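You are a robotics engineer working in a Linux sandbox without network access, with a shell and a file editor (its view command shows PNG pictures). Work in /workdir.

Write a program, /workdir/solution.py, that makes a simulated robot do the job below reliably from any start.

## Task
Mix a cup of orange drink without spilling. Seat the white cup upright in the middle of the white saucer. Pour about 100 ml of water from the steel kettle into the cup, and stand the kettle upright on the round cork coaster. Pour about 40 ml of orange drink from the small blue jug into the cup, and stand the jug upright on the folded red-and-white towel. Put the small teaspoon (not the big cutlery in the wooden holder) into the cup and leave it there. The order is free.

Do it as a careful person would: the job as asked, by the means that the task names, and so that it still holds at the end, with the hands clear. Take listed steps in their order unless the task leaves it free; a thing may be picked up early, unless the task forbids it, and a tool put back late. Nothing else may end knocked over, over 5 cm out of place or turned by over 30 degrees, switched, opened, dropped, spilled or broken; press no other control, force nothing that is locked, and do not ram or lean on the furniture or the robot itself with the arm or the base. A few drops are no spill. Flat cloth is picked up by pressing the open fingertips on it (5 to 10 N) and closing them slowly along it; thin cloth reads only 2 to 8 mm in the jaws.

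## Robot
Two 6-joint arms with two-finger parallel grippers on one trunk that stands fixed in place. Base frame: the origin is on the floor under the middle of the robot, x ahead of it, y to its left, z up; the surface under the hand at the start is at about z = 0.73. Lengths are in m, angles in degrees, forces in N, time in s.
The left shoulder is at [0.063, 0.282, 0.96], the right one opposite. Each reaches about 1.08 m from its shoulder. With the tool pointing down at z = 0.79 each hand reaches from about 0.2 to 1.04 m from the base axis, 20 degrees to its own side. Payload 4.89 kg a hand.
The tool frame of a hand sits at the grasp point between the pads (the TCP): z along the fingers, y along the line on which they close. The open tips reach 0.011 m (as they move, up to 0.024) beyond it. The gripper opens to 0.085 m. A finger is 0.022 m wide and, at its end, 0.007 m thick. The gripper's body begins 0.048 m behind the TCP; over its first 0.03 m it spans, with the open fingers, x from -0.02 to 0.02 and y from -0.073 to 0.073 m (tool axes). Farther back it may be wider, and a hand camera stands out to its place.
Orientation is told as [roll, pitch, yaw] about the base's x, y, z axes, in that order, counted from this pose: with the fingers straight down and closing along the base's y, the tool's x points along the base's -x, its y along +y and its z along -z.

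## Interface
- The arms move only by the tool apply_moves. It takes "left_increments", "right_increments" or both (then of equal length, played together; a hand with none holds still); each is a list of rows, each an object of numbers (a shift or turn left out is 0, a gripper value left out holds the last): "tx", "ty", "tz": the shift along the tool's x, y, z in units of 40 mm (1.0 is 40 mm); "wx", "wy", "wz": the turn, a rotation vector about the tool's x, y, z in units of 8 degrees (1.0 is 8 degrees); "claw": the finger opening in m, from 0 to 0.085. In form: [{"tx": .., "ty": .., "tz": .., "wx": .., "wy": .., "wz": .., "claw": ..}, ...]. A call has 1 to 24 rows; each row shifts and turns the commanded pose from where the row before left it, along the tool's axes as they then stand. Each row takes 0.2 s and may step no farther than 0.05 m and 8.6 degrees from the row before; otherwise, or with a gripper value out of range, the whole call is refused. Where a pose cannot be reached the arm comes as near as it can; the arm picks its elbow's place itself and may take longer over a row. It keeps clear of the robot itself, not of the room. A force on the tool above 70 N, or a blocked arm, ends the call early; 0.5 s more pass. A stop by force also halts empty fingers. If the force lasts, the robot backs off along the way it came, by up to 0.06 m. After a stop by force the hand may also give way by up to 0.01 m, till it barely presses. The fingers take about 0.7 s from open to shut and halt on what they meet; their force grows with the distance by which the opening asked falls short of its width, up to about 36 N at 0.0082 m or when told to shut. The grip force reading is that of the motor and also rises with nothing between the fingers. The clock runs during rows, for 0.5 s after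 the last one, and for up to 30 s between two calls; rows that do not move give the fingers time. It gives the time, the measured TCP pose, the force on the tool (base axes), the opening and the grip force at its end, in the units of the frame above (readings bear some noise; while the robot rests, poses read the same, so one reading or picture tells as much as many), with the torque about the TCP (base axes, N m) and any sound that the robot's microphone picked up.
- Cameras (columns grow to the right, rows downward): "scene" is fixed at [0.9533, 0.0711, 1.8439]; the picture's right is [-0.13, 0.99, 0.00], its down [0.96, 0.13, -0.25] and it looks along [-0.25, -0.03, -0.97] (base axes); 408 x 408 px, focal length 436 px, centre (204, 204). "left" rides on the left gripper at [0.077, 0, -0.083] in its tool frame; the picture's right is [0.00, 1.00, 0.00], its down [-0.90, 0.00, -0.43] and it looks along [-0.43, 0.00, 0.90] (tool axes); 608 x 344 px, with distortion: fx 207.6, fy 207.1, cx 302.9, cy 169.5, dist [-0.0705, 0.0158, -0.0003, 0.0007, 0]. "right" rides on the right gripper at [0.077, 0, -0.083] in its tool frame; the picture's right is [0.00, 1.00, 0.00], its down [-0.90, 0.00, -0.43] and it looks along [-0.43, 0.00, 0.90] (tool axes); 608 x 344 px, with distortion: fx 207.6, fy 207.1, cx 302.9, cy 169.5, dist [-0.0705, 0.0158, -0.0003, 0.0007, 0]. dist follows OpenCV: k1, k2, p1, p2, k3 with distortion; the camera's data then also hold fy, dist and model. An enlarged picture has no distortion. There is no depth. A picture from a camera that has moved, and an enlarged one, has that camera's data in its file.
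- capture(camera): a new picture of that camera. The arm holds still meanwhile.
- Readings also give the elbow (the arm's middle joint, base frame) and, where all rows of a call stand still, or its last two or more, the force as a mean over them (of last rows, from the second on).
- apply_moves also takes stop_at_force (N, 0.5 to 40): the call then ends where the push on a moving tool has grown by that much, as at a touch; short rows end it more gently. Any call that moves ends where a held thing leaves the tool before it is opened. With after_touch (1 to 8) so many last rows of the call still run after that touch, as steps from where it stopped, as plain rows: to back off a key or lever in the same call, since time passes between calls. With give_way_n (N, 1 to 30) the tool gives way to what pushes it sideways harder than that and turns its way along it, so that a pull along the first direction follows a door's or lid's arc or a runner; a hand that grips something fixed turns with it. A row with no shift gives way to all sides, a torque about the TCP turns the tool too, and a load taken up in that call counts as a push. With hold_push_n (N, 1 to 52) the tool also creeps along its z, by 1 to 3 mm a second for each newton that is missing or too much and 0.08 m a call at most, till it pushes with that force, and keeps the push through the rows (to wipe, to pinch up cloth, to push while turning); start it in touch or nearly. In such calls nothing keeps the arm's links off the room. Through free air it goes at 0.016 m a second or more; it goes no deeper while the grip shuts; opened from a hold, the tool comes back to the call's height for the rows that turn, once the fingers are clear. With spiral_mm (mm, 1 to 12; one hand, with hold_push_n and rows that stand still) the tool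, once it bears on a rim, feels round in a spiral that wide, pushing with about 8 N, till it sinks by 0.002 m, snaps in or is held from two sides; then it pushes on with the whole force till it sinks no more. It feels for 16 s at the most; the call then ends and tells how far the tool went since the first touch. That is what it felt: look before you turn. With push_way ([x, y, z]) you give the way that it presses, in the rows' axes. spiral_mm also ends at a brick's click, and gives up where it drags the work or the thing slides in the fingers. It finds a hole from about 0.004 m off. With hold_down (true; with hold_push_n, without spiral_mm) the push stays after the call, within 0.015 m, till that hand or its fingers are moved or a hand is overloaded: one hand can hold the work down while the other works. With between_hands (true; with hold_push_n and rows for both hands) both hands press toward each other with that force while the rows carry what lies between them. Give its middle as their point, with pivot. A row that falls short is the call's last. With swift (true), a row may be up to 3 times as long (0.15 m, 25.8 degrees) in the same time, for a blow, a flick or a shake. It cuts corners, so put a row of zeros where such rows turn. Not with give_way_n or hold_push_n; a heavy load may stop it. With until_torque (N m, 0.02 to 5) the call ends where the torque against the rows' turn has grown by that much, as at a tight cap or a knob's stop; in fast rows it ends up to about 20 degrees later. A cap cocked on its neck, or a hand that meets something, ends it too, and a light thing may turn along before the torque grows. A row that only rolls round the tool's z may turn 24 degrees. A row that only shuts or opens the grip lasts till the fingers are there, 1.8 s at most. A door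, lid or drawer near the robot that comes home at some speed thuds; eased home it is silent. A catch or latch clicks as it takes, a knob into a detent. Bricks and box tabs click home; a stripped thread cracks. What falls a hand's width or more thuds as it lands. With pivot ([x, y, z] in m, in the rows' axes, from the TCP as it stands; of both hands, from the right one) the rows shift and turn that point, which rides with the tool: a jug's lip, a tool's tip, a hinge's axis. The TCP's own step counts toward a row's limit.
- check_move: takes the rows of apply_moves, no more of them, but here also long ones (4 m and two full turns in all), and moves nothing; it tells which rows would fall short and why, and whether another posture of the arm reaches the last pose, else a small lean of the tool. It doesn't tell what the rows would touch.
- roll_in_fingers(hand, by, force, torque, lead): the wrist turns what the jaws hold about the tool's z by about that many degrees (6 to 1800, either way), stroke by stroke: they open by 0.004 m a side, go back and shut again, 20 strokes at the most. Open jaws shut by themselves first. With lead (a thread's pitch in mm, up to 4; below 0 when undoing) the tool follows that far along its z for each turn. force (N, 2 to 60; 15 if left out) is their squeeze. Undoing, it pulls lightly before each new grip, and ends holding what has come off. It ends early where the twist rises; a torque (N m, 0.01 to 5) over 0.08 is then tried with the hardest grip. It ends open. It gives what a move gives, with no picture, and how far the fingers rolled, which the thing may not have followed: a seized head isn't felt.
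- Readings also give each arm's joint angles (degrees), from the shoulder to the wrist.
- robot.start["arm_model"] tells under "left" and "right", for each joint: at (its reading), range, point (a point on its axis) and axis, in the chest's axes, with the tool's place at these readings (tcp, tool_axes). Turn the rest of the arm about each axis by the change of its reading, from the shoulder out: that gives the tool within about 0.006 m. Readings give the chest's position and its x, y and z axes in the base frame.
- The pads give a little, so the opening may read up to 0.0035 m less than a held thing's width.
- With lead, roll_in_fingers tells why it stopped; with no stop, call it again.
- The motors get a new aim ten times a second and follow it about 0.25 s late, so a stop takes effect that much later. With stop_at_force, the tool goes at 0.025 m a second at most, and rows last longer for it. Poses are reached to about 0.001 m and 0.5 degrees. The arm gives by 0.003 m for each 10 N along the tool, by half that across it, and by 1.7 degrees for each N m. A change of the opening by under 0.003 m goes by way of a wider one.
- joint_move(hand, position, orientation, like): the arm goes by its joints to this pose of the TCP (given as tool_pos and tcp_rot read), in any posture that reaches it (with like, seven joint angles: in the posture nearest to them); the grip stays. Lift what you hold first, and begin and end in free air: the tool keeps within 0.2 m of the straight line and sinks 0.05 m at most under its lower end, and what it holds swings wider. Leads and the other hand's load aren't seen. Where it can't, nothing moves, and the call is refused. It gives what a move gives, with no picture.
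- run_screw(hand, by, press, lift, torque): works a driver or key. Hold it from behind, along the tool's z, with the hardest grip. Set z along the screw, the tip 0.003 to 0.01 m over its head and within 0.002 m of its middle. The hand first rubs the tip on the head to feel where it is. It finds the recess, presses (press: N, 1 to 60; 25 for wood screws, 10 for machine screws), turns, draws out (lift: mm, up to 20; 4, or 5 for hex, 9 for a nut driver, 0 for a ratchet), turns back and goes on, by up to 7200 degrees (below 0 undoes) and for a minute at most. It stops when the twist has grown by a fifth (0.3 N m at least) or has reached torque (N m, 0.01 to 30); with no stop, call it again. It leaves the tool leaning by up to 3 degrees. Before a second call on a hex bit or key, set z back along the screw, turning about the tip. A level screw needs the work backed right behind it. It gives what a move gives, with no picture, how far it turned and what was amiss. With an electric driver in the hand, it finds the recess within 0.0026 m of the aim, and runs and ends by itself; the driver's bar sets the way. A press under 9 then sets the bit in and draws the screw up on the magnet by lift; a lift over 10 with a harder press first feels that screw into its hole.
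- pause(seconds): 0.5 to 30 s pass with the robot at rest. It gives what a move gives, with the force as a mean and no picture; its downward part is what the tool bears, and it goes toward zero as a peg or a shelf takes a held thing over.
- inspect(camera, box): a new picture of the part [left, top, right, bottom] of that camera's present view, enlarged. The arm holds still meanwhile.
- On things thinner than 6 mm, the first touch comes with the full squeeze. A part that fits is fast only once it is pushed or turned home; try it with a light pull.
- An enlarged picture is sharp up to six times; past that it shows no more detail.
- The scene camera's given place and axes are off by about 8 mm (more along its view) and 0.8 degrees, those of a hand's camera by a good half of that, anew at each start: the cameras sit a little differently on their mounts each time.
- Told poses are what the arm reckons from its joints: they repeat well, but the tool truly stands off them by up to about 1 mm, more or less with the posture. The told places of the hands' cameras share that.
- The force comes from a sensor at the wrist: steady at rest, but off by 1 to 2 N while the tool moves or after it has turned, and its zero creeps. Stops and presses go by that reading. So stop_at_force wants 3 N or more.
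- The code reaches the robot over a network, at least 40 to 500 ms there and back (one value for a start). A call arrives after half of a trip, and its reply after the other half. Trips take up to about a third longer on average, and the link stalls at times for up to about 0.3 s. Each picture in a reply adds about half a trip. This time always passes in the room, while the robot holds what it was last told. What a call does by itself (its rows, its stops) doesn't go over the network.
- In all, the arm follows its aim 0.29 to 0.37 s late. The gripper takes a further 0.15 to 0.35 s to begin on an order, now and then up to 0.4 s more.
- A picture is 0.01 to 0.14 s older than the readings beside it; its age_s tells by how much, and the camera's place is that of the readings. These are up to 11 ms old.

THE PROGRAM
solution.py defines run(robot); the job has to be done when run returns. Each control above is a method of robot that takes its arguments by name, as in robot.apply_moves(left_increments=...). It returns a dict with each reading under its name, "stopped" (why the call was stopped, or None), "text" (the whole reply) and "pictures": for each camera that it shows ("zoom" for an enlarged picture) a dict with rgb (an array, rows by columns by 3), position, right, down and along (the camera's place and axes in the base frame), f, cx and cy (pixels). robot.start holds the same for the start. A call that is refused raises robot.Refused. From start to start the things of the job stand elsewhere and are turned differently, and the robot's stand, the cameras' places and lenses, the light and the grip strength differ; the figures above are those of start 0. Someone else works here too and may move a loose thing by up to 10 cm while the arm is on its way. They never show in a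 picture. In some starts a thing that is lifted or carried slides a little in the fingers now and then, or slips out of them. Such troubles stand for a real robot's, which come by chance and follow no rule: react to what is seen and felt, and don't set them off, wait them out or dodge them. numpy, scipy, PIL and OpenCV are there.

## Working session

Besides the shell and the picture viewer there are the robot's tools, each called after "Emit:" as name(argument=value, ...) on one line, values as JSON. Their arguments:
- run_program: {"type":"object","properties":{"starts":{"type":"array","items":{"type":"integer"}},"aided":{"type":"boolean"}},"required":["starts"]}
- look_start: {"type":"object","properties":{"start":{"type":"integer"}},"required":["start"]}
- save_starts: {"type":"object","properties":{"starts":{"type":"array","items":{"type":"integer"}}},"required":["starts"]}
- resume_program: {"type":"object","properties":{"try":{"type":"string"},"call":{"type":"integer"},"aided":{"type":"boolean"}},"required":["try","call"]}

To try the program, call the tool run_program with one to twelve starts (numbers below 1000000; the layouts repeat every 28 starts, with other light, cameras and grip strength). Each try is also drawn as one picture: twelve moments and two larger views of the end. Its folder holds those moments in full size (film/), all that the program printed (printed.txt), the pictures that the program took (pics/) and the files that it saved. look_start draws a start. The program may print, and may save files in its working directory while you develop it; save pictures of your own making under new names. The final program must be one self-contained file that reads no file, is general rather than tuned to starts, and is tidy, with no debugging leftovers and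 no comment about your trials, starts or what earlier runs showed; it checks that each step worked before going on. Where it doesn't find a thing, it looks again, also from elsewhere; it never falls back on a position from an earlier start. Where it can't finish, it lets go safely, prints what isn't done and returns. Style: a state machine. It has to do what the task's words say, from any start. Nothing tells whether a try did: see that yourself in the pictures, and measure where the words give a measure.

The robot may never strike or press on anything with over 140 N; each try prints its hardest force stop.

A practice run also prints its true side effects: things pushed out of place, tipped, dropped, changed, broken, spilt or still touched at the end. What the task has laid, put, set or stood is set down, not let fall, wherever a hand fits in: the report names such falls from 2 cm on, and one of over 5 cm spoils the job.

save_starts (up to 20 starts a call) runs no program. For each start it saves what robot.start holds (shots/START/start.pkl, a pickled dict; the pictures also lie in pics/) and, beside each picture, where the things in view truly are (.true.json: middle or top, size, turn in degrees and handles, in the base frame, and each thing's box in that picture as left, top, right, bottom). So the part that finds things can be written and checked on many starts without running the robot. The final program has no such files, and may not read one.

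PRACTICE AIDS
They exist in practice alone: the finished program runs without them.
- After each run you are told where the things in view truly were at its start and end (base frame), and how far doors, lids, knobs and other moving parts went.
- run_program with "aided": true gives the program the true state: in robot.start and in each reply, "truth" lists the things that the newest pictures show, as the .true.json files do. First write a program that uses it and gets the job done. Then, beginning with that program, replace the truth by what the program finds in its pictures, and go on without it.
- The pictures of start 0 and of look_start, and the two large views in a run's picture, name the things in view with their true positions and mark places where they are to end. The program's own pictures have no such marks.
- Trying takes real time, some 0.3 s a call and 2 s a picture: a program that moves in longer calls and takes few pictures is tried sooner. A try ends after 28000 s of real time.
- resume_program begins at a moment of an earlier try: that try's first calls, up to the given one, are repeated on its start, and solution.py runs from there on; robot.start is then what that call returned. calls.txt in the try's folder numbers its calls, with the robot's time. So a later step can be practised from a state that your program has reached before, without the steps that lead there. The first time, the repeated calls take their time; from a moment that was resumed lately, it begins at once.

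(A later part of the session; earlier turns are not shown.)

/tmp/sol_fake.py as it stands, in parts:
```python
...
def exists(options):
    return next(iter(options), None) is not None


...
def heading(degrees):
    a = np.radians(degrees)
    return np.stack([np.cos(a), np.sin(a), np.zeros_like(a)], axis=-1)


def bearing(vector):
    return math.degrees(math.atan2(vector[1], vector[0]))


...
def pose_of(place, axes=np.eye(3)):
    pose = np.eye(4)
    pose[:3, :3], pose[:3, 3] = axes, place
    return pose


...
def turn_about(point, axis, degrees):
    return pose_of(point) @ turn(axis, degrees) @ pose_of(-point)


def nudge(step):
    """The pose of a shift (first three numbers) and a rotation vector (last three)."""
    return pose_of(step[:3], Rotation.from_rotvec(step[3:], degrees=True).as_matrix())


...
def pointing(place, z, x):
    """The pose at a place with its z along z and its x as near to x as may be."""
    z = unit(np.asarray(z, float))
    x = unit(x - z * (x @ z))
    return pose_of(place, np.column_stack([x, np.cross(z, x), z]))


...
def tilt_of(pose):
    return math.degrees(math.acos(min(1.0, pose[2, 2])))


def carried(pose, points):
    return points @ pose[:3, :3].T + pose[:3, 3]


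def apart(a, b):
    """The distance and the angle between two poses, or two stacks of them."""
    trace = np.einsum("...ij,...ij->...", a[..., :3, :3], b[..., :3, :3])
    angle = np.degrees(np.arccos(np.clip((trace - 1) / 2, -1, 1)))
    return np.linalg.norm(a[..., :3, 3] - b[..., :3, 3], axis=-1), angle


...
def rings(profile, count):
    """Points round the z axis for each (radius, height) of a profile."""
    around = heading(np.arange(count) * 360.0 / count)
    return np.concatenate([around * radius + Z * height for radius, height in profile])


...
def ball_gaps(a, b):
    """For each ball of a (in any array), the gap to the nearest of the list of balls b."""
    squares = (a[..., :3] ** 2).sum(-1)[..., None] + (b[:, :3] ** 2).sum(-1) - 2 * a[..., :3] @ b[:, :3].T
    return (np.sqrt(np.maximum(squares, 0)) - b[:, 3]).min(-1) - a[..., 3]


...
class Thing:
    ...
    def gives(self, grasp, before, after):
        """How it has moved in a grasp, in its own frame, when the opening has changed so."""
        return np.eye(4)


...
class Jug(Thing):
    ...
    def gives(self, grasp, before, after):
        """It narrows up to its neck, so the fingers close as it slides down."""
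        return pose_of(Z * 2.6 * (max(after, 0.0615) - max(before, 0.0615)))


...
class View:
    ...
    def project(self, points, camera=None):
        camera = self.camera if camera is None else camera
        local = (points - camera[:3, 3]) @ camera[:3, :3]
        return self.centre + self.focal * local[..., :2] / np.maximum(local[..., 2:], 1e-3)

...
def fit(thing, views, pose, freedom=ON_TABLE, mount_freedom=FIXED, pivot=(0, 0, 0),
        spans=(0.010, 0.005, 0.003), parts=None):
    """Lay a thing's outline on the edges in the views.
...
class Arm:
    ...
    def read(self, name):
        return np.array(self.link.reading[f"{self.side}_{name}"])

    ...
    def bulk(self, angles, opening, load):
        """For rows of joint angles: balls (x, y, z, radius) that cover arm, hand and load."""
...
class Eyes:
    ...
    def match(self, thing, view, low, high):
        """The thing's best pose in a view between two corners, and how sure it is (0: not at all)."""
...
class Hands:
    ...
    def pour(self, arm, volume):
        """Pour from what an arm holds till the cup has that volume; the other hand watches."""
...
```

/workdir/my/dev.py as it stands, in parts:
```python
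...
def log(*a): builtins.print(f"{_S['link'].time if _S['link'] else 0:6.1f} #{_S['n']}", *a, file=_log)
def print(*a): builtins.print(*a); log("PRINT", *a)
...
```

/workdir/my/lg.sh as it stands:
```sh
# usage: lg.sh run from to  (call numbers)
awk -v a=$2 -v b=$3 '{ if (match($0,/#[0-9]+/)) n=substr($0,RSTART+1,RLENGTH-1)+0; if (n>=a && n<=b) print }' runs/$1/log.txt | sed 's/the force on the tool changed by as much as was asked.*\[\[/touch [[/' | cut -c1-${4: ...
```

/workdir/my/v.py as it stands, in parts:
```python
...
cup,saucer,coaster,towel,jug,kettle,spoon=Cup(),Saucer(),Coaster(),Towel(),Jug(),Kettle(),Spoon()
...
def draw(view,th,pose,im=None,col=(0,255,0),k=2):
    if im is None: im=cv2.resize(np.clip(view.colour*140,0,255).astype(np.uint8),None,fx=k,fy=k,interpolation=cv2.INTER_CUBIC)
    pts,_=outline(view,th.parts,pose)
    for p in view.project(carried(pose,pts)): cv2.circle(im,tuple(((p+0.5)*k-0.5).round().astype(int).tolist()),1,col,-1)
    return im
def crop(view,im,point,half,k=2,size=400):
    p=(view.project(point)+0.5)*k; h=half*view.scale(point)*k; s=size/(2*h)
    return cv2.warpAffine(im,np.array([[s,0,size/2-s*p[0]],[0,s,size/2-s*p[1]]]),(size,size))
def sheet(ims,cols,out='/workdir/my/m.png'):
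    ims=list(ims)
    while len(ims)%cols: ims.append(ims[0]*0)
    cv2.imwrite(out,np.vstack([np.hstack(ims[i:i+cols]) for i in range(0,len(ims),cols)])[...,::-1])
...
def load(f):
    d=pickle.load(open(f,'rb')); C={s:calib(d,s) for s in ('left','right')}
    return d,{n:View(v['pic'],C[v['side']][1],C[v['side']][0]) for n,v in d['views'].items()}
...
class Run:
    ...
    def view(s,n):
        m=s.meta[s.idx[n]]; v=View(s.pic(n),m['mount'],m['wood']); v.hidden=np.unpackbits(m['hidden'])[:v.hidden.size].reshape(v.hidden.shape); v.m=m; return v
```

```bash
cd /workdir; for s in 21 23 9 16 19 7; do echo == $s; awk '/park_kettle ====/{f=1} /add_spoon ====/{f=0} f' runs/020_start$s/log.txt | sed 's/the force on the tool changed by as much as was asked.*\[\[/touch [[/' | head -14 | cut -c1-190; done
```

```text
== 21
 559.9 #362 park_kettle ======== real 2932
 571.6 #367 spot True 0.87 0.64 coaster [ 0.644 -0.254  0.73 ] y-2 t0.0 err[0 2 0]
 573.8 #369 track False 0.33 k7 kettle [ 0.645 -0.259  0.78 ] y-80 t1.7 err[ 16   5 -11] dy-4.6 true_t1.7 w0.0444 Fz-13.2
 581.7 #371 lower touch False dz [-0.907  1.998 -5.774] F[ 1.5 -2.8  0.5] w0.0444 kettle [ 0.644 -0.253  0.73 ] y-80 t1.6 err[ 16   6 -10] dy-4.5 true_t3.5
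 588.2 #373 lower touch False dz [-1.263  0.218 -7.152] F[ 1.6 -2.1  0.1] w0.0452 kettle [ 0.643 -0.254  0.729] y-80 t1.3 err[ 16   6 -12] dy-4.7 true_t3.5
 594.7 #375 lower touch False dz [-0.194  3.857 -4.734] F[ 1.3 -2.3  1.1] w0.0447 kettle [ 0.645 -0.251  0.731] y-80 t2.1 err[16  5 -9] dy-4.7 true_t3.6
 594.7 #375 PRINT park_kettle: the kettle does not come to stand
 594.7 #375 recover ======== real 3050
 595.7 #376 put_down 
 614.5 #384 STOP stopped in row 22 (right hand): touch [[1.2, -0.8, -0.7], [0.9, -0.2, -7.8]]
 614.5 #384 lower touch True dz [1.787 8.244 1.946] F[ 0.9 -0.2 -7.8] w0.0429 kettle [ 0.702 -0.053  0.732] y-94 t3.3 err[10 -2  4] dy-3.8 true_t1.2
 614.5 #384 let_go kettle [ 0.7   -0.061  0.73 ] y-94 t0.0 err[ 7  1 -3] dy-3.4 true_t1.2
 633.4 #389 survey ======== real 3172
 682.8 #410 survey wall 1.046 missing []
== 23
 714.3 #318 park_kettle ======== real 3260
 731.5 #324 spot True 0.89 0.66 coaster [ 0.736 -0.286  0.73 ] y-13 t0.0 err[ 1 -3  0]
 734.8 #326 track False 0.42 k7 kettle [ 0.736 -0.284  0.785] y-62 t0.2 err[28 17 -9] dy-8.3 true_t4.6 w0.0505 Fz-12.0
 744.0 #328 lower touch False dz [-3.773  2.716 -5.395] F[ 1.7 -1.6 -2.9] w0.0499 kettle [ 0.732 -0.282  0.731] y-63 t2.2 err[29 15 -5] dy-8.2 true_t3.5
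 751.6 #330 lower touch False dz [-8.293 12.004  4.59 ] F[ 1.5 -2.4 -2.6] w0.0467 kettle [ 0.728 -0.272  0.741] y-62 t6.1 err[25  9 10] dy-7.3 true_t1.8
 759.1 #332 lower touch False dz [-9.183 16.869 10.629] F[ 2.1 -1.9 -1.5] w0.042 kettle [ 0.727 -0.267  0.747] y-62 t8.5 err[20  1 21] dy-6.4 true_t0.0
 759.1 #332 PRINT park_kettle: the kettle does not come to stand
 759.1 #332 recover ======== real 3395
 760.7 #333 put_down 
 781.8 #340 lower touch False dz [-13.195  16.466  13.246] F[-0.4 -0.9  2.5] w0.0389 kettle [ 0.839 -0.14   0.743] y-54 t8.7 err[16  0 24] dy-5.0 true_t0.0
 789.8 #342 STOP stopped in row 21 (right hand): touch [[0.9, -2.8, 2.0], [-0.3, 0.8, -3.3]]
 789.8 #342 lower touch True dz [-11.671  14.333  14.273] F[-0.3  0.8 -3.3] w0.0339 kettle [ 0.841 -0.142  0.744] y-54 t8.2 err[10 -3 24] dy-3.0 true_t0.0
 789.8 #342 let_go kettle [ 0.852 -0.156  0.73 ] y-54 t0.0 err[5 4 1] dy-3.0 true_t0.0
 810.2 #347 survey ======== real 3504
== 9
 834.5 #408 park_kettle ======== real 3839
 834.5 #408 put_down 
 847.3 #412 STOP stopped in row 20 (right hand): touch [[1.1, -1.9, -2.8], [1.0, -0.7, -7.4]]
 847.3 #412 lower touch True dz [-1.714  2.713  4.416] F[ 1.  -0.7 -7.4] w0.0312 kettle [ 0.981 -0.04   0.734] y-101 t1.8 err[-4 -2  2] dy0.9 true_t1.6
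 847.3 #412 let_go kettle [ 0.982 -0.043  0.73 ] y-101 t0.0 err[-3  1 -5] dy0.6 true_t1.6
 872.9 #419 spot True 0.73 0.76 kettle [ 0.988 -0.041  0.73 ] y-103 t0.0 err[ 2 -1  1] dy-1.0 true_t0.0
 872.9 #419 spot False 0.0 0.0 coaster [ 0.807 -0.309  0.73 ] y-6 t0.0 err[1 3 0]
 889.8 #424 glance True 0.64 kettle [ 0.987 -0.041  0.73 ] y-103 t0.0 err[ 2 -1  1] dy-1.0 true_t0.0
 897.8 #426 take right w0.0293 F[ 1.3  0.  -0.3] z[0. 1. 0.] kettle [ 0.987 -0.041  0.73 ] y-103 t0.0 err[4 2 1] dy-1.0 true_t0.0
 915.7 #433 spot True 0.86 0.6 coaster [ 0.807 -0.313  0.73 ] y-2 t0.0 err[ 1 -1  0]
 918.7 #435 track True 0.22 k7 kettle [ 0.794 -0.312  0.787] y-101 t3.0 err[1 3 4] dy-0.3 true_t1.6 w0.0335 Fz-12.9
 928.0 #437 STOP stopped in row 19 (right hand): touch [[0.6, -2.6, -0.5], [0.6, 0.9, -10.2]]
 928.0 #437 lower touch True dz [ 2.401  7.845 12.432] F[  0.6   0.9 -10.2] w0.032 kettle [ 0.809 -0.303  0.748] y-103 t4.2 err[-4  0 14] dy-0.2 true_t1.6
 928.0 #437 let_go kettle [ 0.807 -0.311  0.736] y-103 t0.0 err[-3  6 -4] dy-0.3 true_t1.6
== 16
 697.9 #317 park_kettle ======== real 3099
 708.1 #321 spot True 0.78 0.64 coaster [ 0.755 -0.218  0.73 ] y-16 t0.0 err[ 0 -4  0]
 711.1 #323 track False 0.33 k7 kettle [ 0.751 -0.217  0.785] y-66 t0.5 err[ 2 -3 14] dy-0.1 true_t2.9 w0.0281 Fz-12.0
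 719.0 #325 STOP stopped in row 19 (right hand): touch [[-0.9, 0.0, 1.1], [0.3, -0.5, -8.7]]
 719.0 #325 lower touch True dz [-3.785  1.175  4.727] F[ 0.3 -0.5 -8.7] w0.0264 kettle [ 0.748 -0.216  0.741] y-65 t2.2 err[-2 -2  4] dy1.0 true_t1.7
 719.0 #325 let_go kettle [ 0.752 -0.217  0.736] y-66 t0.0 err[-3  2 -4] dy0.5 true_t1.7
 742.6 #332 spot True 0.83 0.7 kettle [ 0.751 -0.217  0.736] y-66 t0.0 err[0 1 1] dy-0.3 true_t0.0
 742.6 #332 spot False 0.13 0.0 coaster [ 0.752 -0.217  0.73 ] y-8 t0.0 err[-3 -5  0]
== 19
 593.8 #376 park_kettle ======== real 3437
 605.0 #381 spot True 0.88 0.66 coaster [ 0.773 -0.234  0.73 ] y10 t0.0 err[0 2 0]
 607.5 #383 track False 0.36 k7 kettle [ 0.773 -0.233  0.784] y-47 t0.2 err[ 3  8 -3] dy-2.3 true_t1.7 w0.0364 Fz-12.5
 615.8 #385 STOP stopped in row 22 (right hand): touch [[-2.8, 0.4, -0.1], [-0.3, 0.1, -9.0]]
 615.8 #385 lower touch True dz [-6.387  3.915  4.397] F[-0.3  0.1 -9. ] w0.0384 kettle [ 0.767 -0.23   0.74 ] y-47 t3.3 err[11 11  4] dy-4.3 true_t2.1
 615.8 #385 let_go kettle [ 0.773 -0.234  0.736] y-47 t0.0 err[ 9 14 -5] dy-4.3 true_t2.1
 637.6 #392 spot True 0.79 0.83 kettle [ 0.766 -0.238  0.736] y-43 t0.0 err[0 1 1] dy-0.1 true_t0.0
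 637.6 #392 spot False 0.15 0.0 coaster [ 0.773 -0.234  0.73 ] y8 t0.0 err[1 1 0]
== 7
 474.7 #291 park_kettle ======== real 2404
 488.3 #297 spot True 0.86 0.78 coaster [ 0.705 -0.224  0.73 ] y2 t0.0 err[0 1 0]
 490.5 #299 track True 0.69 k1 kettle [ 0.696 -0.22   0.782] y77 t2.0 err[ 0 -2 -1] dy0.2 true_t1.8 w0.0355 Fz-12.7
 496.9 #301 STOP stopped in row 21 (right hand): touch [[0.6, 0.3, 3.3], [1.5, 1.9, -6.0]]
 496.9 #301 lower touch True dz [ 0.12  -3.833  3.747] F[ 1.5  1.9 -6. ] w0.0349 kettle [ 0.706 -0.229  0.74 ] y79 t2.0 err[-1 -2  2] dy0.2 true_t2.1
 496.9 #301 let_go kettle [ 0.706 -0.225  0.736] y79 t0.0 err[-3 -4 -5] dy0.0 true_t2.1
 519.3 #308 spot True 0.72 0.79 kettle [ 0.706 -0.226  0.736] y78 t0.0 err[0 1 1] dy-0.8 true_t0.0
 519.3 #308 spot False 0.07 0.0 coaster [ 0.706 -0.225  0.73 ] y-4 t0.0 err[1 2 0]
```

```bash
cd /workdir; cat > my/t_gives.py <<'E'
exec(open('my/v.py').read())
import re
rows=[]
for d in sorted(glob.glob('runs/01[789]_*')+glob.glob('runs/02*')):
    if not os.path.exists(d+'/views.pkl'): continue
    meta=pickle.load(open(d+'/views.pkl','rb')); log=open(d+'/log.txt').read().splitlines()
    W={}; takes=[]
    for l in log:
        m=re.match(r'\s*[\d.]+ #(\d+) track .* kettle .* w([\d.]+) Fz',l)
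        if m: W[int(m[1])]=float(m[2])
        m=re.match(r'\s*[\d.]+ #(\d+) take (\w+) w([\d.]+) .* z\[(.*?)\] kettle',l)
        if m: takes.append((int(m[1]),m[2],float(m[3]),np.array(m[4].split(),float)))
    for m in meta:
        if m['n'] in W and m['true'].get('kettle') is not None:
            tk=[t for t in takes if t[0]<m['n']][-1]
            if abs(tk[3][1])<0.99: continue
            side=int(round(tk[3][1])); tool=m['tools'][tk[1]]
            G=pointing((0.147,0.022*side,0.145),side*Y,Z)
            D=G@np.linalg.inv(tool)@m['true']['kettle']   # true pose in the nominal kettle frame
            piv=np.array([0.147,0,0.145]); sh=(carried(D,piv)-piv)*1000; rv=Rotation.from_matrix(D[:3,:3]).as_rotvec(degrees=True)
            rows.append((d[5:],m['n'],side,tk[2],W[m['n']],tilt_of(m['true']['kettle']),*(sh*[1,side,1]),*(rv*[side,1,side])))
pickle.dump(rows,open('my/gives.pkl','wb'))
last=None
for k,g in itertools.groupby(rows,key=lambda r:r[0]):
    g=list(g); print(k,'side',g[0][2],'w0',g[0][3])
    keep=[g[0]]+[r for a,r in zip(g,g[1:]) if abs(a[4]-r[4])>0.003 ]+[g[-1]]
    for r in keep[:6]: print('    #%d w%.1f t%.0f  sh %.0f %.0f %.0f  rot %.1f %.1f %.1f'%(r[1],r[4]*1000,*r[5:]))
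E
python my/t_gives.py
```

```text
020_start11 side 1 w0 0.0289
    #270 w36.6 t21  sh 4 0 4  rot -1.1 -10.5 3.2
    #279 w31.1 t45  sh 3 1 1  rot -0.3 -2.9 1.3
    #346 w35.9 t2  sh 3 -1 4  rot -3.4 -8.5 0.1
    #346 w35.9 t2  sh 3 -1 4  rot -3.4 -8.5 0.1
020_start14 side -1 w0 0.0284
    #221 w40.8 t22  sh 1 3 7  rot -2.2 -19.4 3.7
    #248 w27.5 t49  sh 4 3 3  rot -1.4 2.9 0.8
    #323 w42.0 t2  sh 0 1 8  rot -1.2 -20.1 4.5
    #323 w42.0 t2  sh 0 1 8  rot -1.2 -20.1 4.5
020_start16 side 1 w0 0.03
    #250 w35.5 t20  sh 2 -5 3  rot -3.9 -6.3 -2.7
    #254 w31.7 t44  sh 4 -4 3  rot -5.9 -1.9 -5.4
    #323 w28.1 t3  sh 3 -4 1  rot -4.4 3.7 -1.6
020_start18 side 1 w0 0.0289
    #279 w46.8 t21  sh -2 3 9  rot -1.1 -25.7 5.6
    #288 w39.6 t47  sh 1 4 8  rot -2.1 -18.9 2.0
    #318 w36.4 t29  sh 2 -0 6  rot 1.3 -11.8 5.8
    #364 w42.8 t27  sh 0 3 7  rot -1.8 -20.3 4.5
    #373 w38.0 t49  sh 2 3 7  rot -2.1 -15.1 2.4
    #395 w34.5 t42  sh 1 1 6  rot 1.2 -10.6 4.0
020_start19 side 1 w0 0.0284
    #252 w37.2 t22  sh 2 1 5  rot -1.9 -13.2 3.5
    #261 w31.2 t45  sh 3 1 1  rot -1.7 -4.4 1.0
    #383 w36.4 t2  sh 4 -2 1  rot -0.3 -7.1 5.0
    #383 w36.4 t2  sh 4 -2 1  rot -0.3 -7.1 5.0
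020_start21 side 1 w0 0.0284
    #271 w46.1 t20  sh -1 3 8  rot -0.3 -25.1 6.0
    #275 w42.0 t44  sh -0 2 7  rot -0.7 -21.0 3.7
    #295 w27.3 t47  sh 3 1 2  rot -0.9 2.2 -0.7
    #369 w44.4 t2  sh -0 -0 8  rot -1.3 -21.6 5.2
    #438 w40.0 t2  sh 2 2 6  rot -1.6 -14.9 3.2
    #438 w40.0 t2  sh 2 2 6  rot -1.6 -14.9 3.2
020_start23 side 1 w0 0.0281
    #245 w44.4 t21  sh 0 1 9  rot 0.2 -22.9 7.1
    #254 w39.7 t48  sh 2 1 6  rot 1.1 -16.6 4.7
    #263 w29.6 t47  sh 2 1 1  rot -0.4 -1.6 0.2
    #318 w38.9 t36  sh 2 -3 5  rot -3.3 -11.4 1.7
    #326 w50.5 t5  sh -2 -1 10  rot 0.1 -26.9 9.2
    #506 w44.4 t2  sh -0 2 8  rot 0.2 -22.8 7.4
020_start3 side 1 w0 0.0288
    #224 w33.3 t22  sh 3 1 4  rot -2.8 -7.5 -0.3
    #300 w31.1 t1  sh 2 -4 2  rot -6.9 -2.0 -7.3
020_start7 side -1 w0 0.0285
    #221 w34.9 t22  sh 2 0 4  rot -2.6 -10.4 2.1
    #225 w31.4 t44  sh 3 1 1  rot -2.2 -4.6 1.0
    #299 w35.5 t2  sh 3 -2 3  rot -4.0 -9.2 -0.8
    #299 w35.5 t2  sh 3 -2 3  rot -4.0 -9.2 -0.8
020_start8 side -1 w0 0.028
    #214 w44.4 t25  sh -1 2 10  rot -0.1 -23.8 4.9
    #223 w37.4 t47  sh 1 2 7  rot -2.1 -16.5 2.2
    #229 w32.5 t48  sh 3 1 5  rot -3.5 -7.6 0.1
    #332 w31.5 t29  sh 2 -1 4  rot -4.4 -6.6 -2.1
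    #340 w42.3 t1  sh 0 0 8  rot -4.1 -20.3 0.9
    #340 w42.3 t1  sh 0 0 8  rot -4.1 -20.3 0.9
020_start9 side 1 w0 0.0293
    #290 w32.8 t21  sh 3 -0 2  rot -1.5 -5.7 2.3
    #408 w30.0 t26  sh 2 -6 1  rot -4.3 1.9 -0.9
    #435 w33.5 t2  sh 3 -1 3  rot -1.2 -6.0 1.6
    #435 w33.5 t2  sh 3 -1 3  rot -1.2 -6.0 1.6
```

```bash
cd /workdir; cat > my/t_k.py <<'E'
exec(open('my/v.py').read())
ims=[]
for d,n in [('020_start18',279),('020_start18',288),('020_start18',318),('020_start16',323),('020_start19',383),('020_start21',369),('020_start23',326),('020_start9',435)]:
    r=Run(d); v=r.view(n); T=v.m['true']['kettle']
    im=draw(v,kettle,T); hid=cv2.resize(v.hidden,None,fx=2,fy=2,interpolation=cv2.INTER_NEAREST)>0
    im[hid]=(im[hid]*0.7+np.array([70,0,0])).astype(np.uint8)
    p,_,s=fit(kettle,[v],T,kettle.play,pivot=(0.147,0,0.145),spans=(0.014,0.007,0.003))
    print(d,n,round(s,2),v.light.shape,apart(p,T))
    ims.append(crop(v,im,carried(T,np.array([0.05,0,0.12])),0.17,size=440))
sheet(ims,4)
E
python my/t_k.py
```

```text
020_start18 279 0.6 (346, 608) (np.float64(0.006290664868314448), np.float64(0.9744583443909255))
020_start18 288 0.61 (346, 608) (np.float64(0.005295676708977696), np.float64(1.604761392774964))
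020_start18 318 0.62 (346, 608) (np.float64(0.0029568396090926445), np.float64(1.2782721932354024))
020_start16 323 0.53 (346, 608) (np.float64(0.004357349646404533), np.float64(0.7668495177915075))
020_start19 383 0.49 (346, 608) (np.float64(0.005808527742626366), np.float64(1.9811529345702983))
020_start21 369 0.49 (346, 608) (np.float64(0.00233480859718398), np.float64(0.6099315276025342))
020_start23 326 0.42 (346, 608) (np.float64(0.00698868152276591), np.float64(3.0002317673705186))
020_start9 435 0.54 (346, 608) (np.float64(0.004312895914023976), np.float64(1.4954952250053717))
```

View /workdir/my/m.png

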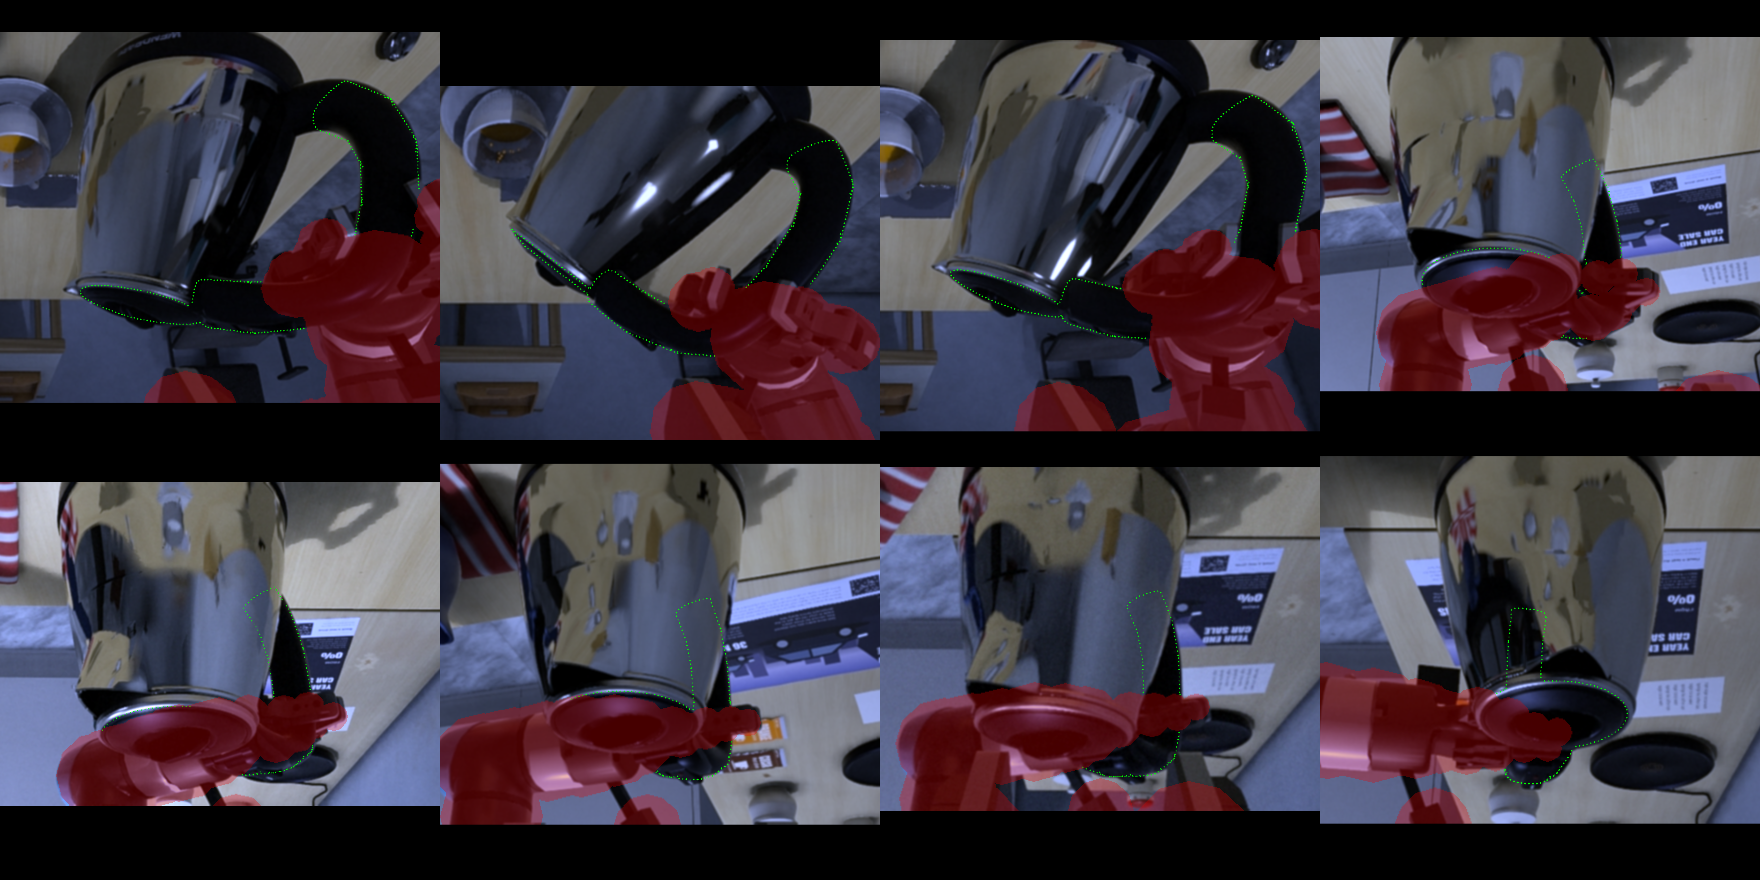

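```bash
cd /workdir; awk '/pour_water ====/{f=1} f' runs/020_start18/log.txt | sed 's/the force on the tool changed by as much as was asked.*\[\[/touch [[/' | head -34 | cut -c1-190; python - <<'E'
import json,glob
for f in sorted(glob.glob('/workdir/runs/020_start18/pics/*'))[:3]: print(f)
E
```

```text
 531.0 #249 pour_water ======== real 1844
 540.5 #252 spot True 0.78 0.83 kettle [0.955 0.013 0.73 ] y-94 t0.0 err[0 1 1] dy-0.2 true_t0.0
 559.6 #255 glance True 0.59 kettle [0.955 0.013 0.73 ] y-94 t0.0 err[-1  1  1] dy-0.2 true_t0.0
 566.2 #257 take left w0.0508 F[ 3.2 -2.1  1. ] z[ 0.209  0.588 -0.781] kettle [0.955 0.013 0.73 ] y-94 t0.0 err[2 0 1] dy-2.2 true_t0.0
 574.0 #259 let_go kettle [0.955 0.011 0.733] y-154 t0.6 err[ 58 -65   3] dy-25.8 true_t0.0
 583.5 #263 spot True 0.74 0.8 kettle [0.918 0.051 0.73 ] y-128 t0.0 err[0 1 1] dy-0.4 true_t0.0
 586.6 #265 spot True 0.73 0.8 kettle [0.918 0.05  0.73 ] y-128 t0.0 err[0 0 1] dy-0.3 true_t0.0
 604.5 #270 glance True 0.62 kettle [0.916 0.05  0.73 ] y-128 t0.0 err[-3  0  1] dy-0.3 true_t0.0
 612.9 #272 take left w0.0289 F[-0.6 -1.5 -3.4] z[0. 1. 0.] kettle [0.916 0.05  0.73 ] y-128 t0.0 err[0 3 0] dy-0.3 true_t0.0
 612.9 #272 best_pour worth -0.34 az 36 len 26 top 0.813
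 620.5 #274 find_rim rim0.98 cup [0.838 0.254 0.735] y118 t0.0 err[0 1 0] dy1.0 true_t0.0
 632.0 #279 track True 0.16 k7 kettle [0.683 0.144 0.822] y-139 t20.0 err[ 2 -3  2] dy-0.2 true_t20.5 w0.0468 Fz-13.6
 636.2 #281 track True 0.21 k7 kettle [0.676 0.14  0.816] y-143 t33.5 err[0 0 4] dy1.3 true_t34.1 w0.0468 Fz-13.7
 640.2 #283 track True 0.17 k7 kettle [0.674 0.133 0.816] y-145 t45.5 err[-1  1  5] dy1.2 true_t46.8 w0.0445 Fz-13.3
 640.2 #284 find_rim rim0.89 cup [0.838 0.254 0.735] y118 t0.0 err[1 1 0] dy1.0 true_t0.0
 640.2 #284 dose az 36 eye [ 0.001 -0.387  0.397]
 644.8 #286 gauge 38.9 ml rim0.90
 644.8 #286 tip 5.0
 646.9 #288 track True 0.57 k1 kettle [0.677 0.14  0.818] y-147 t45.8 err[-2  3  4] dy1.3 true_t47.1 w0.0396 Fz-13.2
 646.9 #289 gauge 38.7 ml rim0.86
 646.9 #289 tip 5.0
 649.6 #291 track True 0.58 k1 kettle [0.671 0.141 0.817] y-147 t47.3 err[-2  4  6] dy1.3 true_t49.0 w0.0376 Fz-13.8
 649.6 #292 gauge 38.8 ml rim0.89
 649.6 #292 tip 5.0
 652.3 #294 track True 0.61 k1 kettle [0.666 0.137 0.819] y-147 t50.3 err[-1  3  3] dy1.7 true_t51.1 w0.036 Fz-13.7
 652.3 #295 gauge 38.7 ml rim0.91
 652.3 #295 tip 4.8
 654.9 #297 track True 0.61 k1 kettle [0.658 0.139 0.822] y-149 t53.6 err[2 2 8] dy-0.6 true_t56.4 w0.036 Fz-13.3
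 654.9 #298 gauge 38.9 ml rim0.92
 654.9 #298 tip 3.7
 657.5 #300 track True 0.61 k1 kettle [0.658 0.146 0.824] y-151 t54.8 err[ 6 -3  9] dy-3.0 true_t57.9 w0.0352 Fz-13.5
 657.5 #301 gauge 38.8 ml rim0.91
 657.5 #301 tip 3.3
 660.2 #303 track False 0.44 k1 kettle [0.656 0.15  0.824] y-151 t55.5 err[ 8 -7 10] dy-4.3 true_t59.1 w0.0335 Fz-13.4
/workdir/runs/020_start18/pics/000_left.json
/workdir/runs/020_start18/pics/000_left.png
/workdir/runs/020_start18/pics/000_right.json
```

```bash
cd /workdir; cat > my/t_k.py <<'E'
exec(open('my/v.py').read())
ims=[]
for d,n in [('020_start18',279),('020_start11',279),('020_start14',248),('020_start8',223)]:
    r=Run(d); v=r.view(n); T=v.m['true']['kettle']
    eye=carried(np.linalg.inv(T),v.camera[:3,3]); a=bearing(eye); print(eye)
    # tangent plane through the axis
    e1=heading(a+90)
    im=cv2.resize(np.clip(v.colour**0.6*170,0,255).astype(np.uint8),None,fx=2,fy=2,interpolation=cv2.INTER_CUBIC)
    for (rr,z),c in zip([(0.086,0.0),(0.088,0.022),(0.087,0.04),(0.082,0.09),(0.073,0.14),(0.061,0.18),(0.055,0.19)],[(0,255,0),(255,0,0)]*4):
        for p in v.project(carried(T,rings([(rr,z)],60))): cv2.circle(im,tuple(((p+0.5)*2-0.5).round().astype(int).tolist()),1,c,-1)
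    ims.append(cv2.resize(im,(900,510)))
sheet(ims,2)
E
python my/t_k.py
```

```text
[0.17 0.31 0.28]
[-0.04 -0.22  0.48]
[ 0.03 -0.19  0.36]
[-0.06 -0.19  0.39]
```

View /workdir/my/m.png

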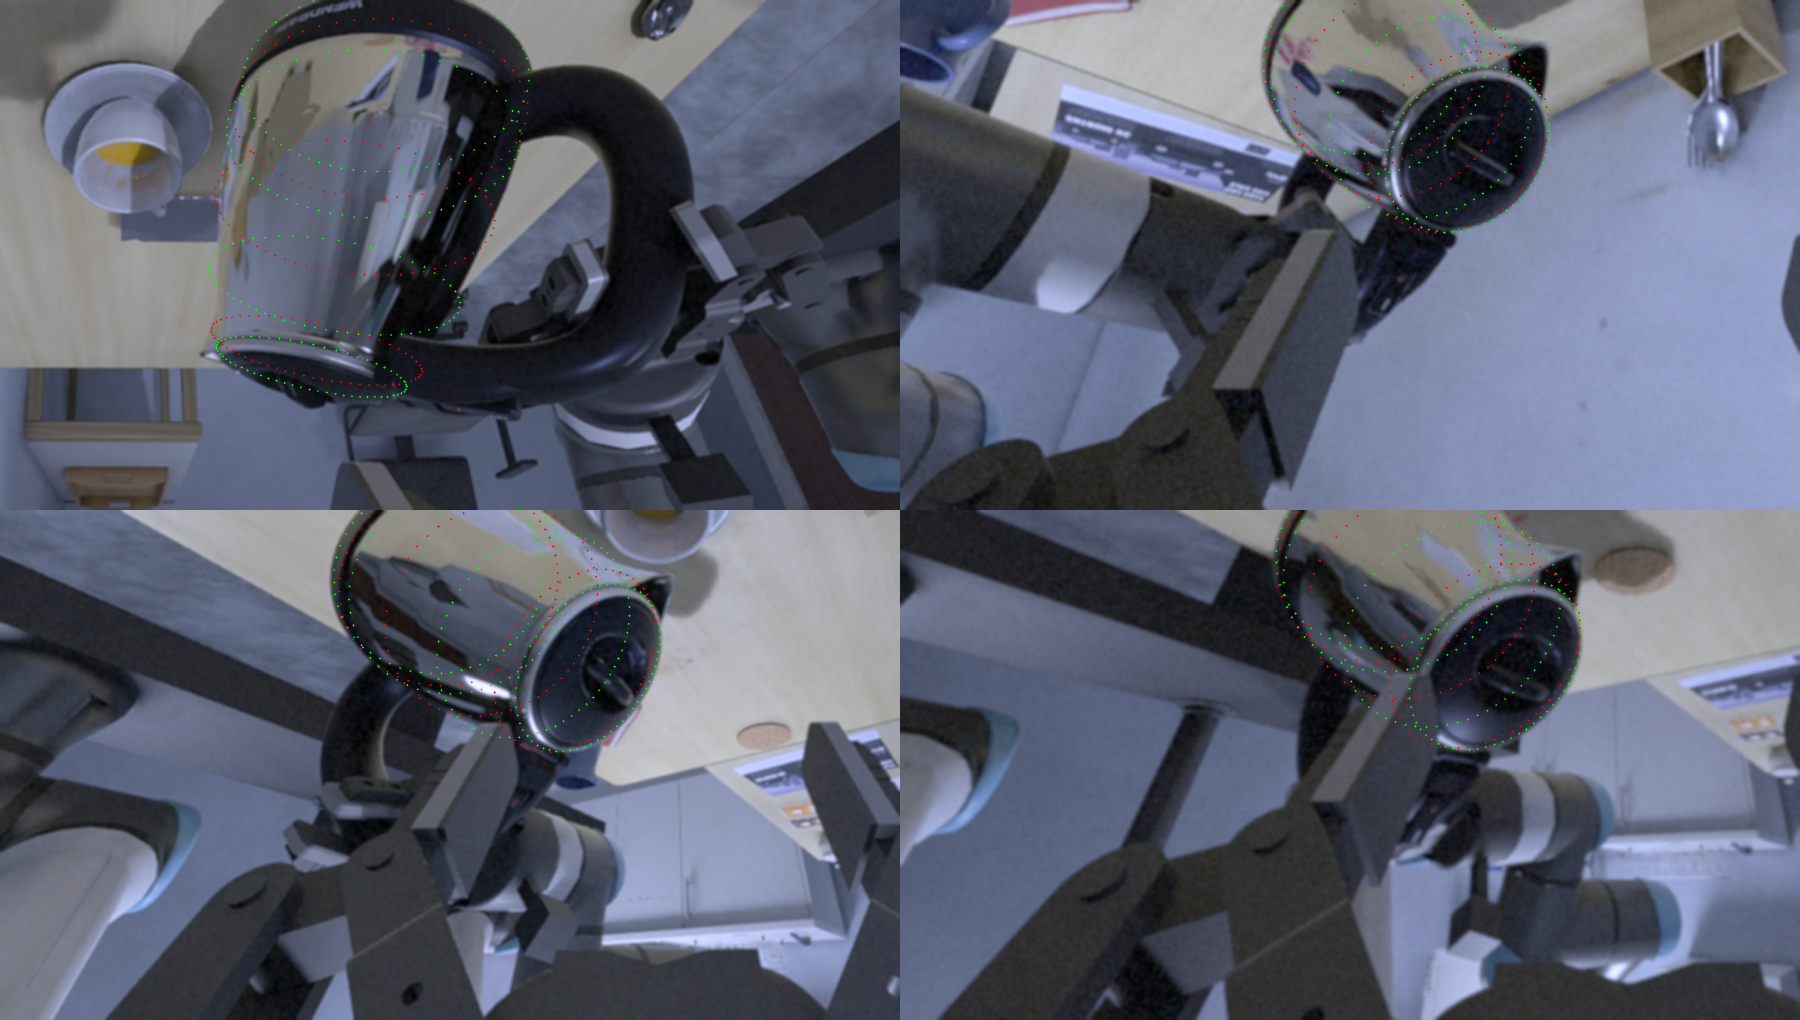

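```bash
cd /workdir; cat > my/t_replay.py <<'E'
exec(open('my/v.py').read())
import re
def sag(w): return np.interp(w,(0.0285,0.046,0.058),(0,24.5,30))
def gives(side,a,b): return turn_about(np.array([0.128,0,0.136]),np.array([0,-1,0.23*side]),sag(b)-sag(a))
_outline=outline
BODY=np.array([(0,0,0.05,0.08),(0,0,0.1,0.072),(0,0,0.14,0.052)])
def outline2(view,parts,pose):
    p,n=_outline(view,parts,pose); eye=carried(np.linalg.inv(pose),view.camera[:3,3])
    rays=np.pad(np.linspace(p,eye,40)[:20],((0,0),(0,0),(0,1)))
    ok=ball_gaps(rays,BODY).min(0)>0
    return p[ok],n[ok]
def seqs():
  for d in sorted(glob.glob('runs/02*')):
    r=Run(d); log=open(d+'/log.txt').read().splitlines(); W={}; takes=[]
    for l in log:
        m=re.match(r'\s*[\d.]+ #(\d+) track .* kettle .* w([\d.]+) Fz',l)
        if m: W[int(m[1])]=float(m[2])
        m=re.match(r'\s*[\d.]+ #(\d+) take (\w+) w([\d.]+) .* z\[(.*?)\] kettle',l)
        if m: takes.append((int(m[1]),m[2],float(m[3]),np.array(m[4].split(),float)))
    for i,tk in enumerate(takes):
        if abs(tk[3][1])<0.99: continue
        end=takes[i+1][0] if i+1<len(takes) else 1e9
        ns=[n for n in W if tk[0]<n<end]
        ns=ns[:9]+ns[9:-4:4]+ns[9:][-4:]
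        if ns: yield d[5:],r,tk,[(n,W[n]) for n in ns]
        break
def replay(cfg):
    global outline
    outline=outline2 if cfg.get('occ') else _outline
    allE=[]
    for name,r,tk,seq in seqs():
        side=int(round(tk[3][1])); G=pointing((0.147,0.022*side,0.145),side*Y,Z); w0=tk[2]; out=[]; miss=0
        for k,(n,w) in enumerate(seq):
            v=r.view(n); tool=v.m['tools'][tk[1]]; T=v.m['true']['kettle']
            P=tool@np.linalg.inv(G)@gives(side,w0,w); w0=w
            if cfg.get('track',1):
                best,bp=cfg.get('thr',0.56),None
                seeds=cfg['seeds'] if k<3 or k>=len(seq)-4 else cfg['seeds'][:1]; hit=False
                for i,sd in enumerate(seeds):
                    piv=np.array([0.147,0,0.145])
                    p,_,s=fit(kettle,[v],P@pose_of(piv)@nudge(np.array([0,0,0,*sd],float))@pose_of(-piv),cfg.get('play',kettle.play),pivot=piv,spans=(0.014,0.007,0.003))
                    moved=np.linalg.norm(carried(p-P,kettle.bulk[:,:3]),axis=1).max()
                    if i==0 and s>best and moved<cfg.get('blur',0): hit=True; break
                    if s>best: best,bp=s+0.03,p
                    if best>0.68: break
                if bp is not None: P=bp
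                elif not hit: miss+=1
            G=np.linalg.inv(P)@tool
            pt=kettle.lip if tilt_of(T)>10 else np.zeros(3)
            out.append((np.linalg.norm(carried(P,pt)-carried(T,pt))*1000,tilt_of(P)-tilt_of(T),tilt_of(T)))
        o=np.array(out); pour=o[o[:,2]>42]; land=o[o[:,2]<10]; allE.append(pour[:,0].max())
        print(f"{name[9:]}:{pour[:,0].max():.0f}/{np.abs(pour[:,1]).max():.1f}"+(f"/L{land[-1,0]:.0f}" if len(land) else '')+f" m{miss}",end=' | ')
    print(' mean %.1f'%np.mean(allE),flush=True)
S1=[(0,s,0) for s in (0,-5,5,-10,10,-15,15)]
S2=[(0,0,0),(0,-5,0),(0,5,0),(0,0,5),(0,0,-5),(0,-10,0),(0,10,0)]
cfgs=[dict(track=0),dict(seeds=S1),dict(seeds=S2,occ=1),dict(seeds=S2,occ=1,blur=0.005),dict(seeds=S2,occ=1,blur=0.005,play=(0.002,0.002,0.002,2.5,2.5,2.5)),dict(seeds=S2,occ=1,blur=0.005,thr=0.5)]
for c in cfgs[int(sys.argv[1])::2]: print({k:v for k,v in c.items() if k!='seeds'}); replay(c)
E
export OMP_NUM_THREADS=1 OPENBLAS_NUM_THREADS=1; (python my/t_replay.py 0 > /tmp/a.txt 2>&1 & python my/t_replay.py 1 > /tmp/b.txt 2>&1; wait); cat /tmp/a.txt /tmp/b.txt
```

```text
{'track': 0}
11:27/6.6/L7 m0 | 14:32/7.2/L9 m0 | 16:24/5.0/L14 m0 | 18:16/3.7 m0 | 19:29/7.3/L13 m0 | 21:31/7.2/L7 m0 | 23:35/8.9/L10 m0 | 3:43/7.6/L5 m0 | 7:28/6.9/L7 m0 | 8:31/8.0/L9 m0 | 9:29/7.2 m0 |  mean 29.6
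{'occ': 1}
11:4/0.7/L3 m0 | 14:6/0.8/L3 m0 | 16:4/0.5/L5 m0 | 18:26/2.7 m4 | 19:4/0.7/L10 m0 | 21:3/0.5/L2 m0 | 23:6/0.6/L31 m0 | 3:27/4.8/L4 m1 | 7:12/1.1/L1 m0 | 8:5/0.9/L4 m0 | 9:10/4.9 m0 |  mean 9.8
{'occ': 1, 'blur': 0.005, 'play': (0.002, 0.002, 0.002, 2.5, 2.5, 2.5)}
11:5/1.0/L3 m0 | 14:7/1.5/L4 m0 | 16:5/0.9/L4 m0 | 18:26/3.8 m3 | 19:16/3.1/L7 m1 | 21:6/1.0/L2 m0 | 23:26/6.4/L29 m3 | 3:27/4.8/L2 m1 | 7:4/0.7/L1 m0 | 8:5/1.1/L3 m0 | 9:11/3.8 m0 |  mean 12.6
{}
11:4/0.7/L4 m0 | 14:5/0.9/L4 m0 | 16:4/0.6/L12 m1 | 18:24/2.7 m5 | 19:4/0.7/L4 m1 | 21:3/0.5/L4 m1 | 23:6/0.7/L14 m2 | 3:27/4.8/L4 m1 | 7:13/1.1/L1 m0 | 8:5/0.9/L4 m0 | 9:10/5.1 m0 |  mean 9.5
{'occ': 1, 'blur': 0.005}
11:5/0.9/L3 m0 | 14:39/9.9/L4 m5 | 16:5/0.9/L4 m0 | 18:25/2.7 m5 | 19:11/5.2/L12 m1 | 21:21/5.0/L2 m2 | 23:7/1.5/L30 m0 | 3:27/4.8/L2 m1 | 7:12/1.1/L1 m0 | 8:6/1.1/L4 m0 | 9:9/5.0 m0 |  mean 15.0
{'occ': 1, 'blur': 0.005, 'thr': 0.5}
11:5/0.9/L3 m0 | 14:39/9.9/L4 m5 | 16:5/0.9/L4 m0 | 18:28/3.9 m3 | 19:11/5.0/L13 m0 | 21:15/2.6/L2 m0 | 23:7/1.5/L30 m0 | 3:27/4.8/L2 m1 | 7:12/1.1/L1 m0 | 8:6/1.1/L4 m0 | 9:9/5.0 m0 |  mean 14.8
```

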